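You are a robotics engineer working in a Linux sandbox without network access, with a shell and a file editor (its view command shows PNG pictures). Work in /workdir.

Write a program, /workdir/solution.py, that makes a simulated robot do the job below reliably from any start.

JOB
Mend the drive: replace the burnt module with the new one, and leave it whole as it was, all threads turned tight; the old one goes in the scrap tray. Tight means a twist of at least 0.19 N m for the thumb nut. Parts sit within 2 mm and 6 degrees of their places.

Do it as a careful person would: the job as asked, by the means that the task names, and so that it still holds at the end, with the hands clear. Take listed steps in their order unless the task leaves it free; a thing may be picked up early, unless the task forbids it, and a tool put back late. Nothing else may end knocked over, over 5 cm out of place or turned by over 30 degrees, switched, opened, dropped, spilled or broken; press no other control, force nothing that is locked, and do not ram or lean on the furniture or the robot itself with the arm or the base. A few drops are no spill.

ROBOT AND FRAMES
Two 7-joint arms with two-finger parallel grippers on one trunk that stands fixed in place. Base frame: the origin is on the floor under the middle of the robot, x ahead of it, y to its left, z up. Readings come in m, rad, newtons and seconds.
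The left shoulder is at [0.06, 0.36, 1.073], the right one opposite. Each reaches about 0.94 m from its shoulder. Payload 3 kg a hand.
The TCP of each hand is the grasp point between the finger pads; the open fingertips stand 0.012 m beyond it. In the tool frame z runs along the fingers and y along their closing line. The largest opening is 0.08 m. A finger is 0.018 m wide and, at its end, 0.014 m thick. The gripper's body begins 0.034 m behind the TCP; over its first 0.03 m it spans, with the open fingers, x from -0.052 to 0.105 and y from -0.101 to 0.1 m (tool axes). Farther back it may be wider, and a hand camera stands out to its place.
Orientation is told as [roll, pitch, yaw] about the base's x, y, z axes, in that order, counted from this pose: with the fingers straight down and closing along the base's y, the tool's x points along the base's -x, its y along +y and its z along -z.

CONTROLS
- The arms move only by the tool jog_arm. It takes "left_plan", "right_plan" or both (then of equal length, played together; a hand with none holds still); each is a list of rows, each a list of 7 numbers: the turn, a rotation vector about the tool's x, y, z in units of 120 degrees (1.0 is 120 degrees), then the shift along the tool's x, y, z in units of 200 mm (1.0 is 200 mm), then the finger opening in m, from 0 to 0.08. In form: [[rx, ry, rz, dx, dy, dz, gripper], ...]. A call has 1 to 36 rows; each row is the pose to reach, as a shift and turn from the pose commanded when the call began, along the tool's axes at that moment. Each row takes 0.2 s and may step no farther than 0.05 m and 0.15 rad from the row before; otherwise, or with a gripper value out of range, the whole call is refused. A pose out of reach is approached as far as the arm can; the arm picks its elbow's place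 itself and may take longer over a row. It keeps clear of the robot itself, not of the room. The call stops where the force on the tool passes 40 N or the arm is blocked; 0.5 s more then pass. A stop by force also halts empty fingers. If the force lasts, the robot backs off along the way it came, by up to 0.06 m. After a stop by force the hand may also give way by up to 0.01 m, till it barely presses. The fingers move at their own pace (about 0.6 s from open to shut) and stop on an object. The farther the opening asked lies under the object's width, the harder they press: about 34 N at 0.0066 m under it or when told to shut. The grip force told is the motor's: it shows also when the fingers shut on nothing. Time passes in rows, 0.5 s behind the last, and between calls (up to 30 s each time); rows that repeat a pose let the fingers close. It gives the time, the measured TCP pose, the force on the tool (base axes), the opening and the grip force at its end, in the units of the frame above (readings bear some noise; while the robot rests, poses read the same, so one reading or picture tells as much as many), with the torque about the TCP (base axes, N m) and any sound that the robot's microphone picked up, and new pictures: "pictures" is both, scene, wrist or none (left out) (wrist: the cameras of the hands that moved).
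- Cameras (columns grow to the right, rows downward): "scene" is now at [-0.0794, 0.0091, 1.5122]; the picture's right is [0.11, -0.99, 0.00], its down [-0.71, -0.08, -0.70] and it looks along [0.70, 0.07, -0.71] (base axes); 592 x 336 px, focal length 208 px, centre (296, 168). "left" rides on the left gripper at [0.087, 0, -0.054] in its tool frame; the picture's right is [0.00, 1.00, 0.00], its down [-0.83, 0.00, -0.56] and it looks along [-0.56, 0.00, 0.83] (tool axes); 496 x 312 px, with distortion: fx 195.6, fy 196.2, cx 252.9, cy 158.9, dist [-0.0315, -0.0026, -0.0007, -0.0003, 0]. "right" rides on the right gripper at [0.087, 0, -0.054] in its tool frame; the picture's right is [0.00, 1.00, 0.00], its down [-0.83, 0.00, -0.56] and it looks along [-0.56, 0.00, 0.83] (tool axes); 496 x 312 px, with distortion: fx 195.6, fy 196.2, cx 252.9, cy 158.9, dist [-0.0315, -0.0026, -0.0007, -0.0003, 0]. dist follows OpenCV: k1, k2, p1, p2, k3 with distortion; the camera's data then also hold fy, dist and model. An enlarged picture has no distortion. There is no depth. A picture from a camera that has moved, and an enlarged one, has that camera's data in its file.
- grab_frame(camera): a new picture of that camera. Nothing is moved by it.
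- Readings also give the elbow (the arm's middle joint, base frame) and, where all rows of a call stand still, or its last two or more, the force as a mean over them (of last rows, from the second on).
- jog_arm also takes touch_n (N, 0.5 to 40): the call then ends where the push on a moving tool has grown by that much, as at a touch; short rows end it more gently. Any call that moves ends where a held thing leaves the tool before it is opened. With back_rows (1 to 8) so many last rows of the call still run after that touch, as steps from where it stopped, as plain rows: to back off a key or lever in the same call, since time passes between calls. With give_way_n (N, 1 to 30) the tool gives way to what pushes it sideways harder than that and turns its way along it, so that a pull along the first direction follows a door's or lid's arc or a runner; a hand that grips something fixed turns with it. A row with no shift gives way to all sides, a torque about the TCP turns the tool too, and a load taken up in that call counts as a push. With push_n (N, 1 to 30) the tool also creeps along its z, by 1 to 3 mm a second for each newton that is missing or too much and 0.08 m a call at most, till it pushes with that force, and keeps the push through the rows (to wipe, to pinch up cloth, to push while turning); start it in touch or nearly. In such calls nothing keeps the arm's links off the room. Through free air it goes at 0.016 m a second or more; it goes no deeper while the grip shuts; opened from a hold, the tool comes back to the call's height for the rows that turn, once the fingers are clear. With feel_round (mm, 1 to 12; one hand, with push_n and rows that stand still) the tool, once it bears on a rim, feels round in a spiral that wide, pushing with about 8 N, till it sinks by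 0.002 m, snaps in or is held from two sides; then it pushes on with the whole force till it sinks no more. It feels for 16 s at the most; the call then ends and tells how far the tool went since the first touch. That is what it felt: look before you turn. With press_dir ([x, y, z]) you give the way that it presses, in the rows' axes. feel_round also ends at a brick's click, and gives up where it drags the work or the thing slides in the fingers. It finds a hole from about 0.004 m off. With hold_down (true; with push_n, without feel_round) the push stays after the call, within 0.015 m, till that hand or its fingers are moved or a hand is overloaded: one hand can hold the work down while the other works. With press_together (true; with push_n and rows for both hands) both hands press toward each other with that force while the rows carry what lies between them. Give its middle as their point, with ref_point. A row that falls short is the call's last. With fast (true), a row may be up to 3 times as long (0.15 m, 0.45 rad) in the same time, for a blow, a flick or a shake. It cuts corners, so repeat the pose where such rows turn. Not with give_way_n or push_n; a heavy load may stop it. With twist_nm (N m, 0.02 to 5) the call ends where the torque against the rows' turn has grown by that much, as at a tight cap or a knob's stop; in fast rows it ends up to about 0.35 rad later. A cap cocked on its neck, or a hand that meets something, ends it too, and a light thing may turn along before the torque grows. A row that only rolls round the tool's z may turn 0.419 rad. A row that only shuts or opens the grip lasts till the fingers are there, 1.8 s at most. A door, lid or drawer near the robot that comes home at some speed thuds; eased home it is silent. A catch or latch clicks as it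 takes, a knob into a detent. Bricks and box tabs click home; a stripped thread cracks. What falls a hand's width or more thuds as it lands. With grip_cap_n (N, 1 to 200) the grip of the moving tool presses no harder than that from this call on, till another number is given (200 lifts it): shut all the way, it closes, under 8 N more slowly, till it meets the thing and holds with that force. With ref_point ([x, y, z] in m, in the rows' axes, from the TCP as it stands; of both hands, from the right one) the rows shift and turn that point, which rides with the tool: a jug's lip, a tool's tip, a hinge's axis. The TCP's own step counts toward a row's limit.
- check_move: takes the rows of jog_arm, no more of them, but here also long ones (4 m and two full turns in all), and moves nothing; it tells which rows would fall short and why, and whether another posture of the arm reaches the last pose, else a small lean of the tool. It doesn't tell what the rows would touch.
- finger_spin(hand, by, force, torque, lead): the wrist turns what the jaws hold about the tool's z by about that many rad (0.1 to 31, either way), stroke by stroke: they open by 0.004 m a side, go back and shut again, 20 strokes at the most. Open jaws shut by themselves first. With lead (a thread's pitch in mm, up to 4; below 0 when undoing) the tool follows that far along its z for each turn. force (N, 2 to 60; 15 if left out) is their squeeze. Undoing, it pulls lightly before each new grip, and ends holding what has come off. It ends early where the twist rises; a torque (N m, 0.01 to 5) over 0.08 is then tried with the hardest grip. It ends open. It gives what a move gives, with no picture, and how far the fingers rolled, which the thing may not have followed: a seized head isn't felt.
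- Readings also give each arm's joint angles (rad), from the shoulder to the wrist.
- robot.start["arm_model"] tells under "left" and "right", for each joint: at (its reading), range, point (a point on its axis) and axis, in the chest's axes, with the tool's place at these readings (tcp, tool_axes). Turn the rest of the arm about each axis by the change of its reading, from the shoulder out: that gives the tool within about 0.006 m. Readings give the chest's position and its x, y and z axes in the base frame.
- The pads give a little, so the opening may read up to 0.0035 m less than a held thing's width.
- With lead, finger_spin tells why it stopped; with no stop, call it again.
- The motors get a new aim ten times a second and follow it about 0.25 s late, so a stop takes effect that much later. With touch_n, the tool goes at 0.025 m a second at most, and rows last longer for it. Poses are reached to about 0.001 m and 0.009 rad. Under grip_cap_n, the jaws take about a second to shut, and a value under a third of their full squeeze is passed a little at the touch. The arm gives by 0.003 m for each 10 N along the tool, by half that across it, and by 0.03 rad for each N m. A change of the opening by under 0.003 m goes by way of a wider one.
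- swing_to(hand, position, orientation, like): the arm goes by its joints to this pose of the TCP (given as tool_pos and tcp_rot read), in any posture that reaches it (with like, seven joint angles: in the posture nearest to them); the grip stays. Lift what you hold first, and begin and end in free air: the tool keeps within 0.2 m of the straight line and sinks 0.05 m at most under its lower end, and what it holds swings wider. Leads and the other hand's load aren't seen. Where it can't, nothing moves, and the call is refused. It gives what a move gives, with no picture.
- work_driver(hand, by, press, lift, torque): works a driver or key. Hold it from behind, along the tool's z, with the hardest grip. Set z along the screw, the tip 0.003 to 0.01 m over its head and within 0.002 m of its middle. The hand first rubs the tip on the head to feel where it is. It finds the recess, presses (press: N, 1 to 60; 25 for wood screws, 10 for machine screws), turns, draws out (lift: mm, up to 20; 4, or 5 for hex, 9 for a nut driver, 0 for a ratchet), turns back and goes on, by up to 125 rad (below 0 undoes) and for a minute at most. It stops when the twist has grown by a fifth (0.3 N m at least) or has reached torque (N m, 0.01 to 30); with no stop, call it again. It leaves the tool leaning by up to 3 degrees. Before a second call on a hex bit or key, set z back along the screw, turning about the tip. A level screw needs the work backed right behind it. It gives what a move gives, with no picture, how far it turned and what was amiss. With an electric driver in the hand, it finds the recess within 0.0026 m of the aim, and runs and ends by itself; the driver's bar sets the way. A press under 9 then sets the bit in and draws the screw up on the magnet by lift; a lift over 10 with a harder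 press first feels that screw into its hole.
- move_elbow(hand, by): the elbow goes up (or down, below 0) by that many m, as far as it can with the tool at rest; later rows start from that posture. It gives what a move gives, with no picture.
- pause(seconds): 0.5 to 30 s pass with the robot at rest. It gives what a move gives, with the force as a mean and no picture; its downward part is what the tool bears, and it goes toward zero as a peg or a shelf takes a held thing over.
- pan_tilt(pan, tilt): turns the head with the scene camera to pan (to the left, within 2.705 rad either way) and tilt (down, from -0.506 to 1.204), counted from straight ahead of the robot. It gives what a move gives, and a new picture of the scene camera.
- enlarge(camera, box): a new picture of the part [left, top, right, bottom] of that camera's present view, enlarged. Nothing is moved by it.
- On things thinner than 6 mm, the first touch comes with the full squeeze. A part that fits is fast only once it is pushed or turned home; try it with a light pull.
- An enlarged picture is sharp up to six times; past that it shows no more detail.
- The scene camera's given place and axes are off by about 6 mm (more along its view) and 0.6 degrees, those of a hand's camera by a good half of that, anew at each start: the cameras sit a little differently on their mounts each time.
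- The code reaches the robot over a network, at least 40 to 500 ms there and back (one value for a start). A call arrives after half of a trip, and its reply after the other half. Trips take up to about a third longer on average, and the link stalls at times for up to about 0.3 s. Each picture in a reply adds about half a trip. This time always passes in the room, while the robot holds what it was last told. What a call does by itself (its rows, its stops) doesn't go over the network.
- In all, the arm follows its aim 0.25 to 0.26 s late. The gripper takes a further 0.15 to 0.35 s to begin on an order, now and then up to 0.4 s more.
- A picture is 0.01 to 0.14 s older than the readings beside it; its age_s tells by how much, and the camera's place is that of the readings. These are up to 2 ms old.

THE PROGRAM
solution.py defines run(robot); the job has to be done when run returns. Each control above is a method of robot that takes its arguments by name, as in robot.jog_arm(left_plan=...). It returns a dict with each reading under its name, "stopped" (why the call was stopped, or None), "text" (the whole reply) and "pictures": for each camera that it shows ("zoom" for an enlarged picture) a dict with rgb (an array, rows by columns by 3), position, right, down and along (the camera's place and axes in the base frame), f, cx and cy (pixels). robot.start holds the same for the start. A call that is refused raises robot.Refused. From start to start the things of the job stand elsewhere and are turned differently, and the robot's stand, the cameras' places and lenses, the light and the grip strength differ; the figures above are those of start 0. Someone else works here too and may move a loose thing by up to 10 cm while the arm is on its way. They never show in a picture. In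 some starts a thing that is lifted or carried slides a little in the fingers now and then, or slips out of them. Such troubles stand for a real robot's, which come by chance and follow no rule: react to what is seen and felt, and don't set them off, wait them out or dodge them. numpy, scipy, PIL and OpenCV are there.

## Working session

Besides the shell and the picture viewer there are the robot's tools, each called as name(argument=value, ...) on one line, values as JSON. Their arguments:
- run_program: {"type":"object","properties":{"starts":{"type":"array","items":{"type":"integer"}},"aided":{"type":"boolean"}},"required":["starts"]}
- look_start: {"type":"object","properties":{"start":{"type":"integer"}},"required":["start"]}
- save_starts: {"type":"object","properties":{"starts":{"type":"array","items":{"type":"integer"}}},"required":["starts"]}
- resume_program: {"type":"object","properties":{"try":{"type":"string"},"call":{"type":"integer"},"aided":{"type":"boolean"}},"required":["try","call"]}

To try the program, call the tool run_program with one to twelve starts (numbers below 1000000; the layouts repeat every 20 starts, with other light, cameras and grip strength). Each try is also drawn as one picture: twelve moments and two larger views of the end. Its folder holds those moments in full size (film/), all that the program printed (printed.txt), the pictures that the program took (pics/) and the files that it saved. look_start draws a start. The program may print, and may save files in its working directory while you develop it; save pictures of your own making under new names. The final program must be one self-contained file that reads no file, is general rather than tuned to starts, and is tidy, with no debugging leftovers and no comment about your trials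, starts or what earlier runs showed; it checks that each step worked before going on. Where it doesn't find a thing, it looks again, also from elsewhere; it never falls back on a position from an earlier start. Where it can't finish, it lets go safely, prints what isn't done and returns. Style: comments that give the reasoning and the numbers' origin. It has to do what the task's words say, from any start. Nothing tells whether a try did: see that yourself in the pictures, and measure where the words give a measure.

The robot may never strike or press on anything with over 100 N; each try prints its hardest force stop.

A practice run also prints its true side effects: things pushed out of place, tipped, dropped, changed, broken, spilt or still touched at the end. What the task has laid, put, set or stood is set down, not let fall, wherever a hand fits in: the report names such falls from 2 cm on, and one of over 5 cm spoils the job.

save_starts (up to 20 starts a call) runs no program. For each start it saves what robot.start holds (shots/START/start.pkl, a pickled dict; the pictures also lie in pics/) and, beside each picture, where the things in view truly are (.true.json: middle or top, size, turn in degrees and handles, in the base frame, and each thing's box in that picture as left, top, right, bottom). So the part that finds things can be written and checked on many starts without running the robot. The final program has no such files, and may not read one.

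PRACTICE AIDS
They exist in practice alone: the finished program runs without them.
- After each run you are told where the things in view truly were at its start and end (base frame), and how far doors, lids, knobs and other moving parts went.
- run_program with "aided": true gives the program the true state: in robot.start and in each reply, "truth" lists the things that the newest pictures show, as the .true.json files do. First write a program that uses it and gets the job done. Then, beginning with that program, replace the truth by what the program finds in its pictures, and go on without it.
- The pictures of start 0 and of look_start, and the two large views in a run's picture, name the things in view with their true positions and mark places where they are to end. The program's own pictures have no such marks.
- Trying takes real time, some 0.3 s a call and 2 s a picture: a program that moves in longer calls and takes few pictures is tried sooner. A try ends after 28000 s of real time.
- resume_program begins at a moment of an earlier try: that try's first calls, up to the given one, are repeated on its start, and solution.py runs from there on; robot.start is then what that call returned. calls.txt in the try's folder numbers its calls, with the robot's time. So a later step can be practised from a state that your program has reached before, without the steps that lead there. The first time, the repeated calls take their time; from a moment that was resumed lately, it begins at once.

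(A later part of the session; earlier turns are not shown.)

```bash
cd /workdir; grep -v -e "> travel" -e "> spot" -e "> inspect" runs/025_start0/log.txt | cut -c1-200 | sed -n 1,150p
```

```text
   0.0 #0 > get_bearings
   2.4 #1   > survey
   4.5 #2     jog n7 rz0.79 d [-149.4  100.6  -15. ] g80.0  -> [ 701.   343.9 1050.5] j7 -0.77 gap 80.1 F [-0.3, 0.0, 0.3] Tz 0.04  
   7.1 #5     jog n7 rz-0.00 d [  -1.4 -259.5    1.8] g80.0  -> [ 518.1  159.1 1048.9] j7 -0.39 gap 80.1 F [-0.2, -0.7, 0.9] Tz -0.02  
   7.1 #6     match m001_6_drive 0.28 (839.8 51.4 740.0 y-145.0 t0.0) ERR [ 27.8 -43.6  -0. ] y-5.0 tilt 0 cpu 3.1
   7.1 #6     match m002_6_drive 0.58 (813.4 92.6 740.0 y-139.4 t0.0) ERR [ 1.4 -2.4 -0. ] y0.6 tilt 0 cpu 3.1
   7.1 #6     match m003_6_drive 0.27 (1211.5 400.8 740.0 y-22.1 t0.0) ERR [399.5 305.8   0. ] y117.9 tilt 0 cpu 2.8
   7.1 #6     match m004_6_drive 0.18 (887.9 -145.8 740.0 y-65.0 t0.0) ERR [  75.9 -240.8    0. ] y75.0 tilt 0 cpu 2.8
   7.1 #6     match m005_6_drive 0.56 (811.1 93.7 740.0 y-138.8 t0.0) ERR [-0.9 -1.3 -0. ] y1.2 tilt 0 cpu 2.6
   7.1 #6     match m006_6_drive 0.29 (904.8 59.8 740.0 y-24.0 t0.0) ERR [ 92.8 -35.2  -0. ] y116.0 tilt 0 cpu 3.0
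   7.1 #6     match m007_6_drive 0.25 (836.3 -187.9 740.0 y37.6 t0.0) ERR [  24.3 -282.9    0. ] y177.6 tilt 0 cpu 3.0
   7.1 #6     match m008_6_scrap_tray 0.66 (673.2 -52.3 740.0 y45.4 t0.0) ERR [ 1.2 -2.3  0.5] y0.4 tilt 0 cpu 0.3
   7.1 #6     match m009_6_scrap_tray 0.36 (1138.9 353.7 740.0 y166.1 t0.0) ERR [466.9 403.7   0.5] y-58.9 tilt 0 cpu 0.3
   7.1 #6     match m010_6_scrap_tray 0.65 (671.5 -50.4 740.0 y45.2 t0.0) ERR [-0.5 -0.4  0.5] y0.2 tilt 0 cpu 0.3
   7.1 #6     match m011_6_scrap_tray 0.39 (1173.4 374.7 740.0 y8.7 t0.0) ERR [5.014e+02 4.247e+02 5.000e-01] y-36.3 tilt 0 cpu 0.3
   7.1 #6     match m012_6_spares_plate 0.70 (566.2 -15.1 739.5 y52.5 t0.0) ERR [ 2.2 -4.1 -0.5] y0.5 tilt 0 cpu 0.2
   7.1 #6     match m013_6_spares_plate 0.71 (563.9 -14.0 739.5 y51.9 t0.0) ERR [-0.1 -3.  -0.5] y-0.1 tilt 0 cpu 0.3
   7.1 #6     match m014_6_new_module 0.55 (565.2 -18.5 746.7 y138.7 t0.0) ERR [ 1.2 -7.5 -1.3] y-3.3 tilt 0 cpu 0.3
   7.1 #6     match m015_6_new_module 0.30 (1064.5 470.5 739.7 y97.5 t0.0) ERR [500.5 481.5  -8.3] y-44.5 tilt 0 cpu 0.3
   7.1 #6     match m016_6_new_module 0.16 (1082.7 3.1 739.7 y115.6 t0.0) ERR [518.7  14.1  -8.3] y-26.4 tilt 0 cpu 0.3
   7.1 #6     match m017_6_new_module 0.64 (565.3 -14.4 746.7 y143.1 t0.0) ERR [ 1.3 -3.4 -1.3] y1.1 tilt 0 cpu 0.3
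   7.1 #6   > calibrate
  34.2 #7       jog n10 rz-0.78 d [-225.3  177.9  150.3] g80.0  -> [805.8 127.4 899.6] j7 0.33 gap 80.1 F [0.1, 0.1, 0.0] Tz -0.03  
  38.0 #9       jog n15 rz1.70 d [ 22.1 -31.1  19.5] g80.0  -> [782.7  97.3 879.2] j7 -1.23 gap 80.1 F [0.2, -0.6, 0.3] Tz 0.0  
  41.9 #11       jog n15 rz1.70 d [-15.    7.9 -10.5] g80.0  -> [788.3  80.3 890.3] j7 -2.83 gap 80.1 F [-0.2, 1.4, 0.4] Tz -0.01  
  41.9 #12     match m018_12_drive 0.73 (815.0 92.8 738.8 y-139.4 t0.6) ERR [ 2.7 -1.9 -1.2] y0.6 tilt 0 cpu 0.5
  41.9 #12     match m019_12_drive 0.72 (810.3 92.2 738.5 y-139.4 t0.3) ERR [-1.5 -2.6 -1.5] y0.6 tilt 0 cpu 0.5
  41.9 #12     match m020_12_drive 0.70 (809.7 97.1 738.9 y-139.3 t0.5) ERR [-2.   1.7 -1.1] y0.7 tilt 0 cpu 0.5
  41.9 #12   < mount [ 1.1 -1.  -2.6] [0.08 0.04 0.44] (812.0 94.5 740.0 y-139.7 t0.0) ERR [ 0.  -0.5 -0. ] y0.3 tilt 0
  41.9 #12     match m021_12_scrap_tray 0.66 (669.9 -47.7 740.0 y44.8 t0.0) ERR [-2.1  2.3  0.5] y-0.2 tilt 0 cpu 0.2
  41.9 #12   < spot True (669.9 -47.7 740.0 y44.8 t0.0) ERR [-2.1  2.3  0.5] y-0.2 tilt 0
  41.9 #12     match m022_12_spares_plate 0.70 (562.7 -11.0 739.5 y51.6 t0.0) ERR [-1.3  0.  -0.5] y-0.4 tilt 0 cpu 0.1
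  41.9 #12   < spot True (562.7 -11.0 739.5 y51.6 t0.0) ERR [-1.3  0.  -0.5] y-0.4 tilt 0
  41.9 #12     match m023_12_new_module 0.62 (564.0 -11.6 746.7 y-37.8 t0.0) ERR [-0.  -0.6 -1.3] y0.2 tilt 0 cpu 0.1
  41.9 #12   < spot True (564.0 -11.6 746.7 y-37.8 t0.0) ERR [-0.  -0.6 -1.3] y0.2 tilt 0
  41.9 #12 > unscrew first nut
  41.9 #12   > straddle first nut
  41.9 #12     > slide_drive
  47.8 #13         jog n9 rz-0.96 d [  2.2 -21.4   2.7] g80.0  -> [795.8 100.6 887.5] j7 -1.95 gap 80.1 F [0.2, 0.5, -0.1] Tz 0.02  
  47.8 #14         match m024_14_drive 0.76 (812.0 94.7 740.0 y-139.6 t0.0) ERR [ 0.  -0.3 -0. ] y0.4 tilt 0 cpu 0.9
  47.8 #14       < spot True (812.0 94.7 740.0 y-139.6 t0.0) ERR [-0.  -0.3 -0. ] y0.4 tilt 0
  50.5 #15         jog n2 rz-0.00 d [ 8.9 15.2 33.8] g70.0  -> [813.1  95.1 854.8] j7 -1.98 gap 69.7 F [-0.2, -0.3, -0.5] Tz -0.02  
  51.5 #16       jog n2 rz-0.00 d [-1.1 -0.4 13.3] g70.0  -> [812.   95.  841.2] j7 -1.98 gap 69.7 F [0.2, 0.6, -0.3] Tz 0.02  
  53.5 #17       jog n7 rz-0.00 d [-0.2  0.2 27.7] g70.0 {'touch_n': 10} -> [811.7  94.8 813.6] j7 -1.98 gap 69.7 F [-0.7, -1.0, 0.0] Tz -0.02  
  55.4 #18       jog n1 rz0.00 d [0. 0. 0.] g0.0  -> [811.8  94.5 813.2] j7 -1.98 gap 49.7 F [1.9, -1.5, 0.0] Tz -0.01  
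  59.1 #19       jog n15 rz0.00 d [-20.3 -32.3   0.1] g0.0  -> [776.5 105.8 813.3] j7 -1.91 gap 49.7 F [6.2, -3.3, -0.7] Tz 0.05  
  60.7 #20       jog n1 rz0.00 d [0. 0. 0.] g70.0  -> [776.6 105.9 813.3] j7 -1.91 gap 69.5 F [0.2, -0.6, -0.5] Tz -0.02  
  62.1 #21       jog n4 rz0.00 d [  0.2  -0.2 -45. ] g70.0  -> [774.6 106.  857. ] j7 -1.91 gap 69.5 F [-0.1, 1.5, 0.1] Tz 0.04  
  63.1 #22         jog n2 rz-0.00 d [  1.7   1.2 -31. ] g80.0  -> [777.7 105.6 889.2] j7 -1.92 gap 79.7 F [0.8, -1.0, 0.3] Tz 0.01  
  63.1 #23         match m025_23_drive 0.72 (776.6 105.9 740.0 y-139.5 t0.0) ERR [-0.4 -0.1 -0. ] y0.5 tilt 0 cpu 0.9
  63.1 #23       < spot True (776.8 105.8 740.0 y-139.5 t0.0) ERR [-0.2 -0.2 -0. ] y0.5 tilt 0
  66.5 #24       jog n8 rz0.79 d [-36.1  -0.8  10.6] g60.0  -> [750.1  82.7 878.2] j7 -2.60 gap 59.7 F [-0.4, 0.5, 0.2] Tz 0.02  
  66.5 #25       match m026_25_drive 0.67 (776.7 106.1 740.0 y-139.4 t0.0) ERR [-0.3  0.1 -0. ] y0.6 tilt 0 cpu 0.9
  66.5 #25     < spot True (776.8 106.1 740.0 y-139.3 t0.0) ERR [-0.2  0.1 -0. ] y0.7 tilt 0
  66.5 #25     > nut_height first nut
  66.5 #25       match m027_25_first_nut 0.55 (749.5 82.7 823.0 y-139.3 t0.6) ERR [-0.4  0.7  0.5] y0.7 tilt 0 cpu 0.1
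  66.5 #25     < nut_height 2.3725274243102668e-05 (749.5 82.7 823.0 y-139.3 t0.0) ERR [-0.5  0.7  0.5] y0.7 tilt 0
  69.2 #26     jog n1 rz-0.01 d [ 0.2  0.2 23.3] g38.0  -> [749.5  83.2 854.9] j7 -2.59 gap 37.2 F [-0.3, 0.0, -0.2] Tz 0.01  
  70.1 #27     jog n1 rz0.00 d [ 0.   0.5 -0.1] g38.0  -> [749.7  82.2 855. ] j7 -2.60 gap 37.2 F [-1.0, 0.0, 0.0] Tz -0.01  
  71.5 #28     jog n4 rz-0.01 d [-0.3 -0.4 16. ] g38.0 {'touch_n': 10} -> [749.8  82.2 838.9] j7 -2.59 gap 37.2 F [-0.1, 0.7, -0.5] Tz -0.02  
  72.3 #29     jog n1 rz0.00 d [-0.4 -0.4 -0.1] g38.0  -> [748.8  83.3 839. ] j7 -2.58 gap 37.2 F [-0.1, -0.4, 0.2] Tz -0.04  
  73.1 #30     jog n1 rz0.00 d [ 0.7  0.6 -0. ] g38.0  -> [749.7  83.  839.3] j7 -2.60 gap 37.2 F [-0.2, 0.7, -0.1] Tz 0.01  
  73.1 #30   < straddle True (749.5 82.7 823.0 y-139.3 t0.0) ERR [-0.5  0.7  0.5] y0.7 tilt 0
  74.9 #31   jog n1 rz0.00 d [0. 0. 0.] g20.5  -> [749.6  82.3 839.2] j7 -2.60 gap 25.2 F [-0.3, -0.4, -0.5] Tz -0.01  
  76.2 #32   jog n2 rz-0.39 d [-0. -0. -0.] g35.0  -> [750.4  83.8 839. ] j7 -2.23 gap 35.2 F [0.5, 0.1, 0.3] Tz -0.01  
  79.7 #33   jog n13 rz-4.71 d [-0.  -0.  -0.7] g0.0  -> [749.6  82.1 840. ] j7 2.08 gap 23.4 F [0.6, -0.5, 0.7] Tz 0.02  
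  83.2 #34   jog n13 rz4.71 d [0. 0. 0.] g35.0  -> [749.5  82.6 840.5] j7 -2.25 gap 35.5 F [0.2, 0.5, 0.3] Tz 0.01  
  86.8 #35   jog n13 rz-4.71 d [-0.  -0.  -0.7] g20.5  -> [749.6  82.  840.5] j7 2.08 gap 23.8 F [0.3, -1.0, -0.5] Tz 0.03  
  90.4 #36   jog n13 rz4.71 d [0. 0. 0.] g35.0  -> [749.8  82.6 840.6] j7 -2.25 gap 34.7 F [0.2, -0.6, 0.5] Tz 0.01  
  94.0 #37   jog n13 rz-4.71 d [-0.  -0.  -0.7] g20.5  -> [749.4  81.9 841.3] j7 2.09 gap 23.8 F [-0.7, -2.3, -0.5] Tz -0.01  
  97.7 #38   jog n13 rz4.71 d [0. 0. 0.] g35.0  -> [749.9  82.4 842.1] j7 -2.25 gap 35.1 F [0.3, -0.3, 0.1] Tz 0.02  
 101.1 #39   jog n13 rz-4.71 d [-0.  -0.  -0.7] g20.5  -> [749.1  82.4 842.6] j7 2.09 gap 23.6 F [-4.5, 0.7, 3.3] Tz 0.0  
 105.1 #40   jog n13 rz4.71 d [0. 0. 0.] g35.0  -> [749.5  81.6 841.8] j7 -2.25 gap 34.9 F [0.2, -0.3, -0.1] Tz 0.04  
 108.7 #41   jog n13 rz-4.71 d [-0.  -0.  -0.7] g20.5  -> [749.4  82.4 842.9] j7 2.09 gap 24.0 F [-4.0, 0.3, 0.7] Tz 0.05  
 112.8 #42   jog n13 rz4.71 d [0. 0. 0.] g35.0  -> [749.8  82.2 842.1] j7 -2.24 gap 34.9 F [-0.3, -1.1, -0.4] Tz -0.02  
 116.4 #43   jog n13 rz-4.71 d [-0.  -0.  -0.7] g20.5  -> [749.5  82.4 843.1] j7 2.09 gap 23.9 F [-4.4, 0.0, -0.3] Tz 0.05  
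 120.3 #44   jog n13 rz4.71 d [0. 0. 0.] g35.0  -> [749.8  82.4 843.1] j7 -2.25 gap 35.0 F [0.0, -1.2, 0.4] Tz 0.02  
 124.1 #45   jog n13 rz-4.71 d [-0.  -0.  -0.7] g20.5  -> [749.4  82.2 843.9] j7 2.08 gap 23.7 F [-3.5, -1.1, 0.4] Tz 0.0  
 127.8 #46   jog n13 rz4.71 d [0. 0. 0.] g35.0  -> [749.2  83.  844. ] j7 -2.25 gap 34.7 F [0.8, -0.3, -0.1] Tz 0.0  
 131.4 #47   jog n13 rz-4.71 d [-0.  -0.  -0.7] g20.5  -> [749.6  82.7 845. ] j7 2.09 gap 23.6 F [-1.8, 0.1, 0.2] Tz -0.01  
 134.9 #48   jog n13 rz4.71 d [0. 0. 0.] g35.0  -> [749.4  82.5 844.8] j7 -2.25 gap 34.8 F [-0.2, 0.5, -0.4] Tz 0.02  
 138.7 #49   jog n13 rz-4.71 d [-0.  -0.  -0.7] g20.5  -> [749.5  82.7 845.3] j7 2.07 gap 23.4 F [-0.3, 1.1, 0.1] Tz 0.01  
 140.5 #50   jog n6 rz-0.00 d [ 0. -0. -5.] g20.5 {'touch_n': 3.5} -> [749.5  83.  850.3] j7 2.07 gap 23.4 F [-0.2, 1.0, 0.4] Tz 0.01  
 141.7 #51   jog n1 rz0.00 d [0. 0. 0.] g0.0  -> [749.5  83.  850.1] j7 2.07 gap 23.7 F [0.1, 0.1, -1.0] Tz 0.01  
 141.7 #51   > lift
 143.0 #52     jog n3 rz-0.00 d [  0.   -0.  -15.4] g0.0  -> [749.5  83.  865.5] j7 2.08 gap 23.7 F [0.8, -0.4, 0.1] Tz 0.01  
 143.0 #53     match m028_53_first_nut 0.72 (749.3 83.9 849.5 y107.8 t1.2) ERR [-0.6  0.8 -0. ] y21.8 tilt 0 cpu 0.2
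 143.0 #53   < held first nut tool off grip [ 0.3  0.2 -0.4] [0.  1.3 0. ] ERR [-0.6  0.8 -0. ] y21.8 tilt 0
 143.0 #53   > park
 146.1 #54       jog n10 rz0.79 d [-33.5 115.1  91.2] g0.0  -> [630.3  79.2 774.1] j7 1.35 gap 23.7 F [-0.1, 0.2, -1.0] Tz 0.0  
 146.1 #55       match m029_55_first_nut 0.69 (630.2 79.3 758.1 y63.0 t0.4) ERR [0.2 0.3 0.6] y22.0 tilt 1 cpu 0.2
 146.1 #55     < held first nut tool off grip [ 0.   0.2 -0.2] [0.  0.9 0. ] ERR [0.2 0.3 0.6] y22.0 tilt 1
 146.1 #55     > set_down
 149.6 #56       jog n11 rz0.00 d [-0.9  0.5 20.1] g0.0 {'touch_n': 5} -> [629.8  79.8 756.2] j7 1.34 gap 23.7 F [0.4, -1.0, -0.4] Tz 0.0 STOP stopped in row 11 (left hand): the force on the tool chan
 149.6 #56       > release
 150.8 #57         jog n1 rz0.00 d [0. 0. 0.] g34.7  -> [629.8  79.8 756.2] j7 1.34 gap 34.4 F [-0.7, 0.3, -0.3] Tz 0.01  
 152.2 #58         jog n4 rz-0.00 d [  0.5  -0.1 -30. ] g34.7  -> [629.8  79.6 787.1] j7 1.35 gap 34.4 F [-0.1, -0.3, -0.8] Tz 0.04  
 152.2 #58 > unscrew second nut
 152.2 #58   > straddle second nut
 157.6 #59       jog n23 rz2.90 d [-82.6 -88.7 -80.3] g60.0  -> [747.  114.9 865.1] j7 -1.33 gap 60.4 F [-0.9, 0.4, 0.3] Tz -0.02  
 160.6 #60       jog n12 rz1.41 d [ 27.7  52.1 -13.8] g60.0  -> [803.7 129.1 879.3] j7 -2.74 gap 60.4 F [-0.1, -0.2, 0.2] Tz 0.0  
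 160.6 #61       match m030_61_drive 0.65 (775.5 105.9 740.0 y-139.8 t0.0) ERR [-1.5 -0.1 -0. ] y0.2 tilt 0 cpu 0.8
 160.6 #61     < spot True (775.7 105.8 740.0 y-139.7 t0.0) ERR [-1.3 -0.2 -0. ] y0.3 tilt 0
 160.6 #61     > nut_height second nut
 160.6 #61       match m031_61_second_nut 0.63 (803.3 129.0 822.6 y-139.7 t0.6) ERR [-0.6  0.   0.1] y0.3 tilt 0 cpu 0.1
 160.6 #61     < nut_height -0.00037530275941310975 (803.2 129.1 822.6 y-139.7 t0.0) ERR [-0.8  0.1  0.1] y0.3 tilt 0
 163.1 #62     jog n1 rz0.01 d [-0.3 -0.3 25. ] g38.0  -> [803.4 128.7 854.4] j7 -2.75 gap 38.7 F [-0.3, -1.0, -0.3] Tz 0.0  
 163.9 #63     jog n1 rz-0.00 d [-0.2 -0.4 -0.2] g38.0  -> [803.6 129.7 854.5] j7 -2.75 gap 38.7 F [-0.3, -0.7, 0.2] Tz -0.03  
 164.7 #64     jog n1 rz-0.00 d [-0.3  0.6 -0.1] g38.0  -> [803.4 128.6 854.8] j7 -2.74 gap 38.7 F [-0.2, -0.2, -0.5] Tz 0.01  
 166.4 #65     jog n5 rz0.01 d [-0.2 -0.4 16.2] g38.0 {'touch_n': 10} -> [802.5 129.  837.8] j7 -2.75 gap 38.7 F [-0.5, -0.3, -0.3] Tz -0.03  
 167.2 #66     jog n1 rz-0.00 d [ 0.7 -0.1 -0.8] g38.0  -> [803.1 128.9 838.5] j7 -2.75 gap 38.7 F [-0.3, 0.5, 0.7] Tz 0.04  
 167.2 #66   < straddle True (803.2 129.1 822.6 y-139.7 t0.0) ERR [-0.8  0.1  0.1] y0.3 tilt 0
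 169.1 #67   jog n1 rz0.00 d [0. 0. 0.] g20.5  -> [803.2 129.  838.8] j7 -2.75 gap 25.3 F [0.9, -2.7, 0.5] Tz 0.01  
 170.6 #68   jog n2 rz-0.39 d [-0. -0. -0.] g35.0  -> [803.3 129.1 839.7] j7 -2.37 gap 35.3 F [0.0, 0.5, 0.2] Tz -0.04  
 174.2 #69   jog n13 rz-4.71 d [-0.  -0.  -0.7] g0.0  -> [803.3 131.1 839.5] j7 2.06 gap 23.8 F [-0.4, 3.0, 0.4] Tz 0.02  
 177.8 #70   jog n13 rz4.71 d [0. 0. 0.] g35.0  -> [803.9 130.1 839.9] j7 -2.38 gap 35.8 F [0.4, 0.5, 0.0] Tz 0.01  
 181.6 #71   jog n13 rz-4.71 d [-0.  -0.  -0.7] g20.5  -> [803.5 130.2 840.7] j7 2.06 gap 23.7 F [-0.7, 2.9, 0.5] Tz -0.03  
 185.2 #72   jog n13 rz4.71 d [0. 0. 0.] g35.0  -> [804.  129.4 840.5] j7 -2.37 gap 34.5 F [0.8, -0.3, 0.3] Tz 0.0  
 188.9 #73   jog n13 rz-4.71 d [-0.  -0.  -0.7] g20.5  -> [803.4 130.5 841.8] j7 2.07 gap 23.8 F [-1.9, 3.2, 2.6] Tz 0.0  
 192.7 #74   jog n13 rz4.71 d [0. 0. 0.] g35.0  -> [803.2 130.1 841.7] j7 -2.37 gap 34.7 F [-0.7, 1.0, -0.2] Tz 0.03  
 196.3 #75   jog n13 rz-4.71 d [-0.  -0.  -0.7] g20.5  -> [803.2 131.2 841.7] j7 2.07 gap 23.6 F [1.2, 4.2, 0.5] Tz 0.07  
 200.6 #76   jog n13 rz4.71 d [0. 0. 0.] g35.0  -> [803.3 129.9 842. ] j7 -2.37 gap 34.6 F [-0.4, -1.4, 1.3] Tz 0.02  
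 204.1 #77   jog n13 rz-4.71 d [-0.  -0.  -0.7] g20.5  -> [803.7 130.9 843. ] j7 2.07 gap 23.7 F [3.4, 1.6, 1.0] Tz 0.0  
 207.7 #78   jog n13 rz4.71 d [0. 0. 0.] g35.0  -> [803.8 130.5 842.8] j7 -2.37 gap 34.5 F [0.6, 0.0, 0.0] Tz -0.03  
 211.3 #79   jog n13 rz-4.71 d [-0.  -0.  -0.7] g20.5  -> [803.7 131.  843.5] j7 2.07 gap 23.6 F [-0.8, 3.0, 0.6] Tz 0.07  
 214.9 #80   jog n13 rz4.71 d [0. 0. 0.] g35.0  -> [803.4 129.7 842.8] j7 -2.37 gap 34.8 F [-0.6, 0.3, 0.0] Tz -0.04  
 218.6 #81   jog n13 rz-4.71 d [-0.  -0.  -0.7] g20.5  -> [803.6 131.4 843.4] j7 2.07 gap 23.6 F [-2.3, 4.4, 0.0] Tz 0.04  
 222.6 #82   jog n13 rz4.71 d [0. 0. 0.] g35.0  -> [803.5 129.1 844.8] j7 -2.37 gap 34.8 F [-0.4, 0.4, 1.1] Tz -0.01  
 226.2 #83   jog n13 rz-4.71 d [-0.  -0.  -0.7] g20.5  -> [803.6 131.6 845. ] j7 2.07 gap 23.8 F [0.7, 3.7, -0.7] Tz 0.01  
 230.0 #84   jog n13 rz4.71 d [0. 0. 0.] g35.0  -> [802.9 129.8 844.8] j7 -2.37 gap 34.8 F [-0.5, 0.2, 0.1] Tz 0.04  
 233.4 #85   jog n13 rz-4.71 d [-0.  -0.  -0.7] g20.5  -> [803.7 131.7 845.3] j7 2.07 gap 23.5 F [0.4, 3.6, 0.6] Tz -0.01  
 235.2 #86   jog n6 rz-0.00 d [-0.  0. -5.] g20.5 {'touch_n': 3.5} -> [802.9 128.9 850.2] j7 2.07 gap 23.5 F [1.0, -0.7, -0.6] Tz -0.01  
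 236.4 #87   jog n1 rz0.00 d [0. 0. 0.] g0.0  -> [802.9 129.  850.6] j7 2.07 gap 23.4 F [-0.4, 0.1, 0.1] Tz -0.01  
 236.4 #87   > lift
 237.6 #88     jog n3 rz0.00 d [ -0.    0.  -14.9] g0.0  -> [803.7 129.5 865.5] j7 2.07 gap 23.4 F [0.2, 0.5, -1.3] Tz -0.01  
 237.6 #89     match m032_89_second_nut 0.72 (803.8 128.7 849.7 y107.8 t0.5) ERR [-0.2  0.6  0.2] y21.8 tilt 0 cpu 0.2
 237.6 #89   < held second nut tool off grip [-1.4  0.1  0.1] [0.  0.4 0. ] ERR [-0.2  0.6  0.2] y21.8 tilt 0
 237.6 #89   > park
 240.4 #90       jog n8 rz0.79 d [-102.8   53.6   91.9] g0.0  -> [720.7 210.5 774. ] j7 1.21 gap 23.4 F [1.0, -0.4, 0.1] Tz 0.0  
 240.4 #91       match m033_91_second_nut 0.66 (720.1 209.6 757.9 y63.0 t0.3) ERR [0.1 0.6 0.4] y22.0 tilt 0 cpu 0.2
 240.4 #91     < held second nut tool off grip [-1.5  0.1  0.1] [ 0.   0.5 -0. ] ERR [0.1 0.6 0.4] y22.0 tilt 0
 240.4 #91     > set_down
 243.4 #92       jog n10 rz0.00 d [-0.5  0.3 19.9] g0.0 {'touch_n': 5} -> [720.7 211.4 756.1] j7 1.19 gap 23.4 F [-0.5, -0.4, 3.8] Tz 0.0  
 243.4 #92       > release
 245.3 #93         jog n1 rz0.00 d [0. 0. 0.] g34.4  -> [720.7 211.4 754.1] j7 1.19 gap 34.4 F [0.1, -0.7, 0.5] Tz 0.0  
 246.8 #94         jog n4 rz0.00 d [  0.4  -0.1 -30. ] g34.4  -> [720.9 211.3 783.5] j7 1.19 gap 34.4 F [-0.4, -0.1, 0.2] Tz -0.04  
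 246.8 #94 > set_aside finger guard
 246.8 #94   > pick finger guard
 249.0 #95       jog n8 rz0.39 d [ 69.4 -97.8 -98. ] g80.0  -> [776.4 105.1 883.3] j7 1.01 gap 80.0 F [-0.2, 0.4, 0.3] Tz 0.01  
 249.0 #96       match m034_96_drive 0.70 (776.4 107.4 740.0 y-138.9 t0.0) ERR [-0.6  0.4 -0. ] y0.1 tilt 0 cpu 0.8
```

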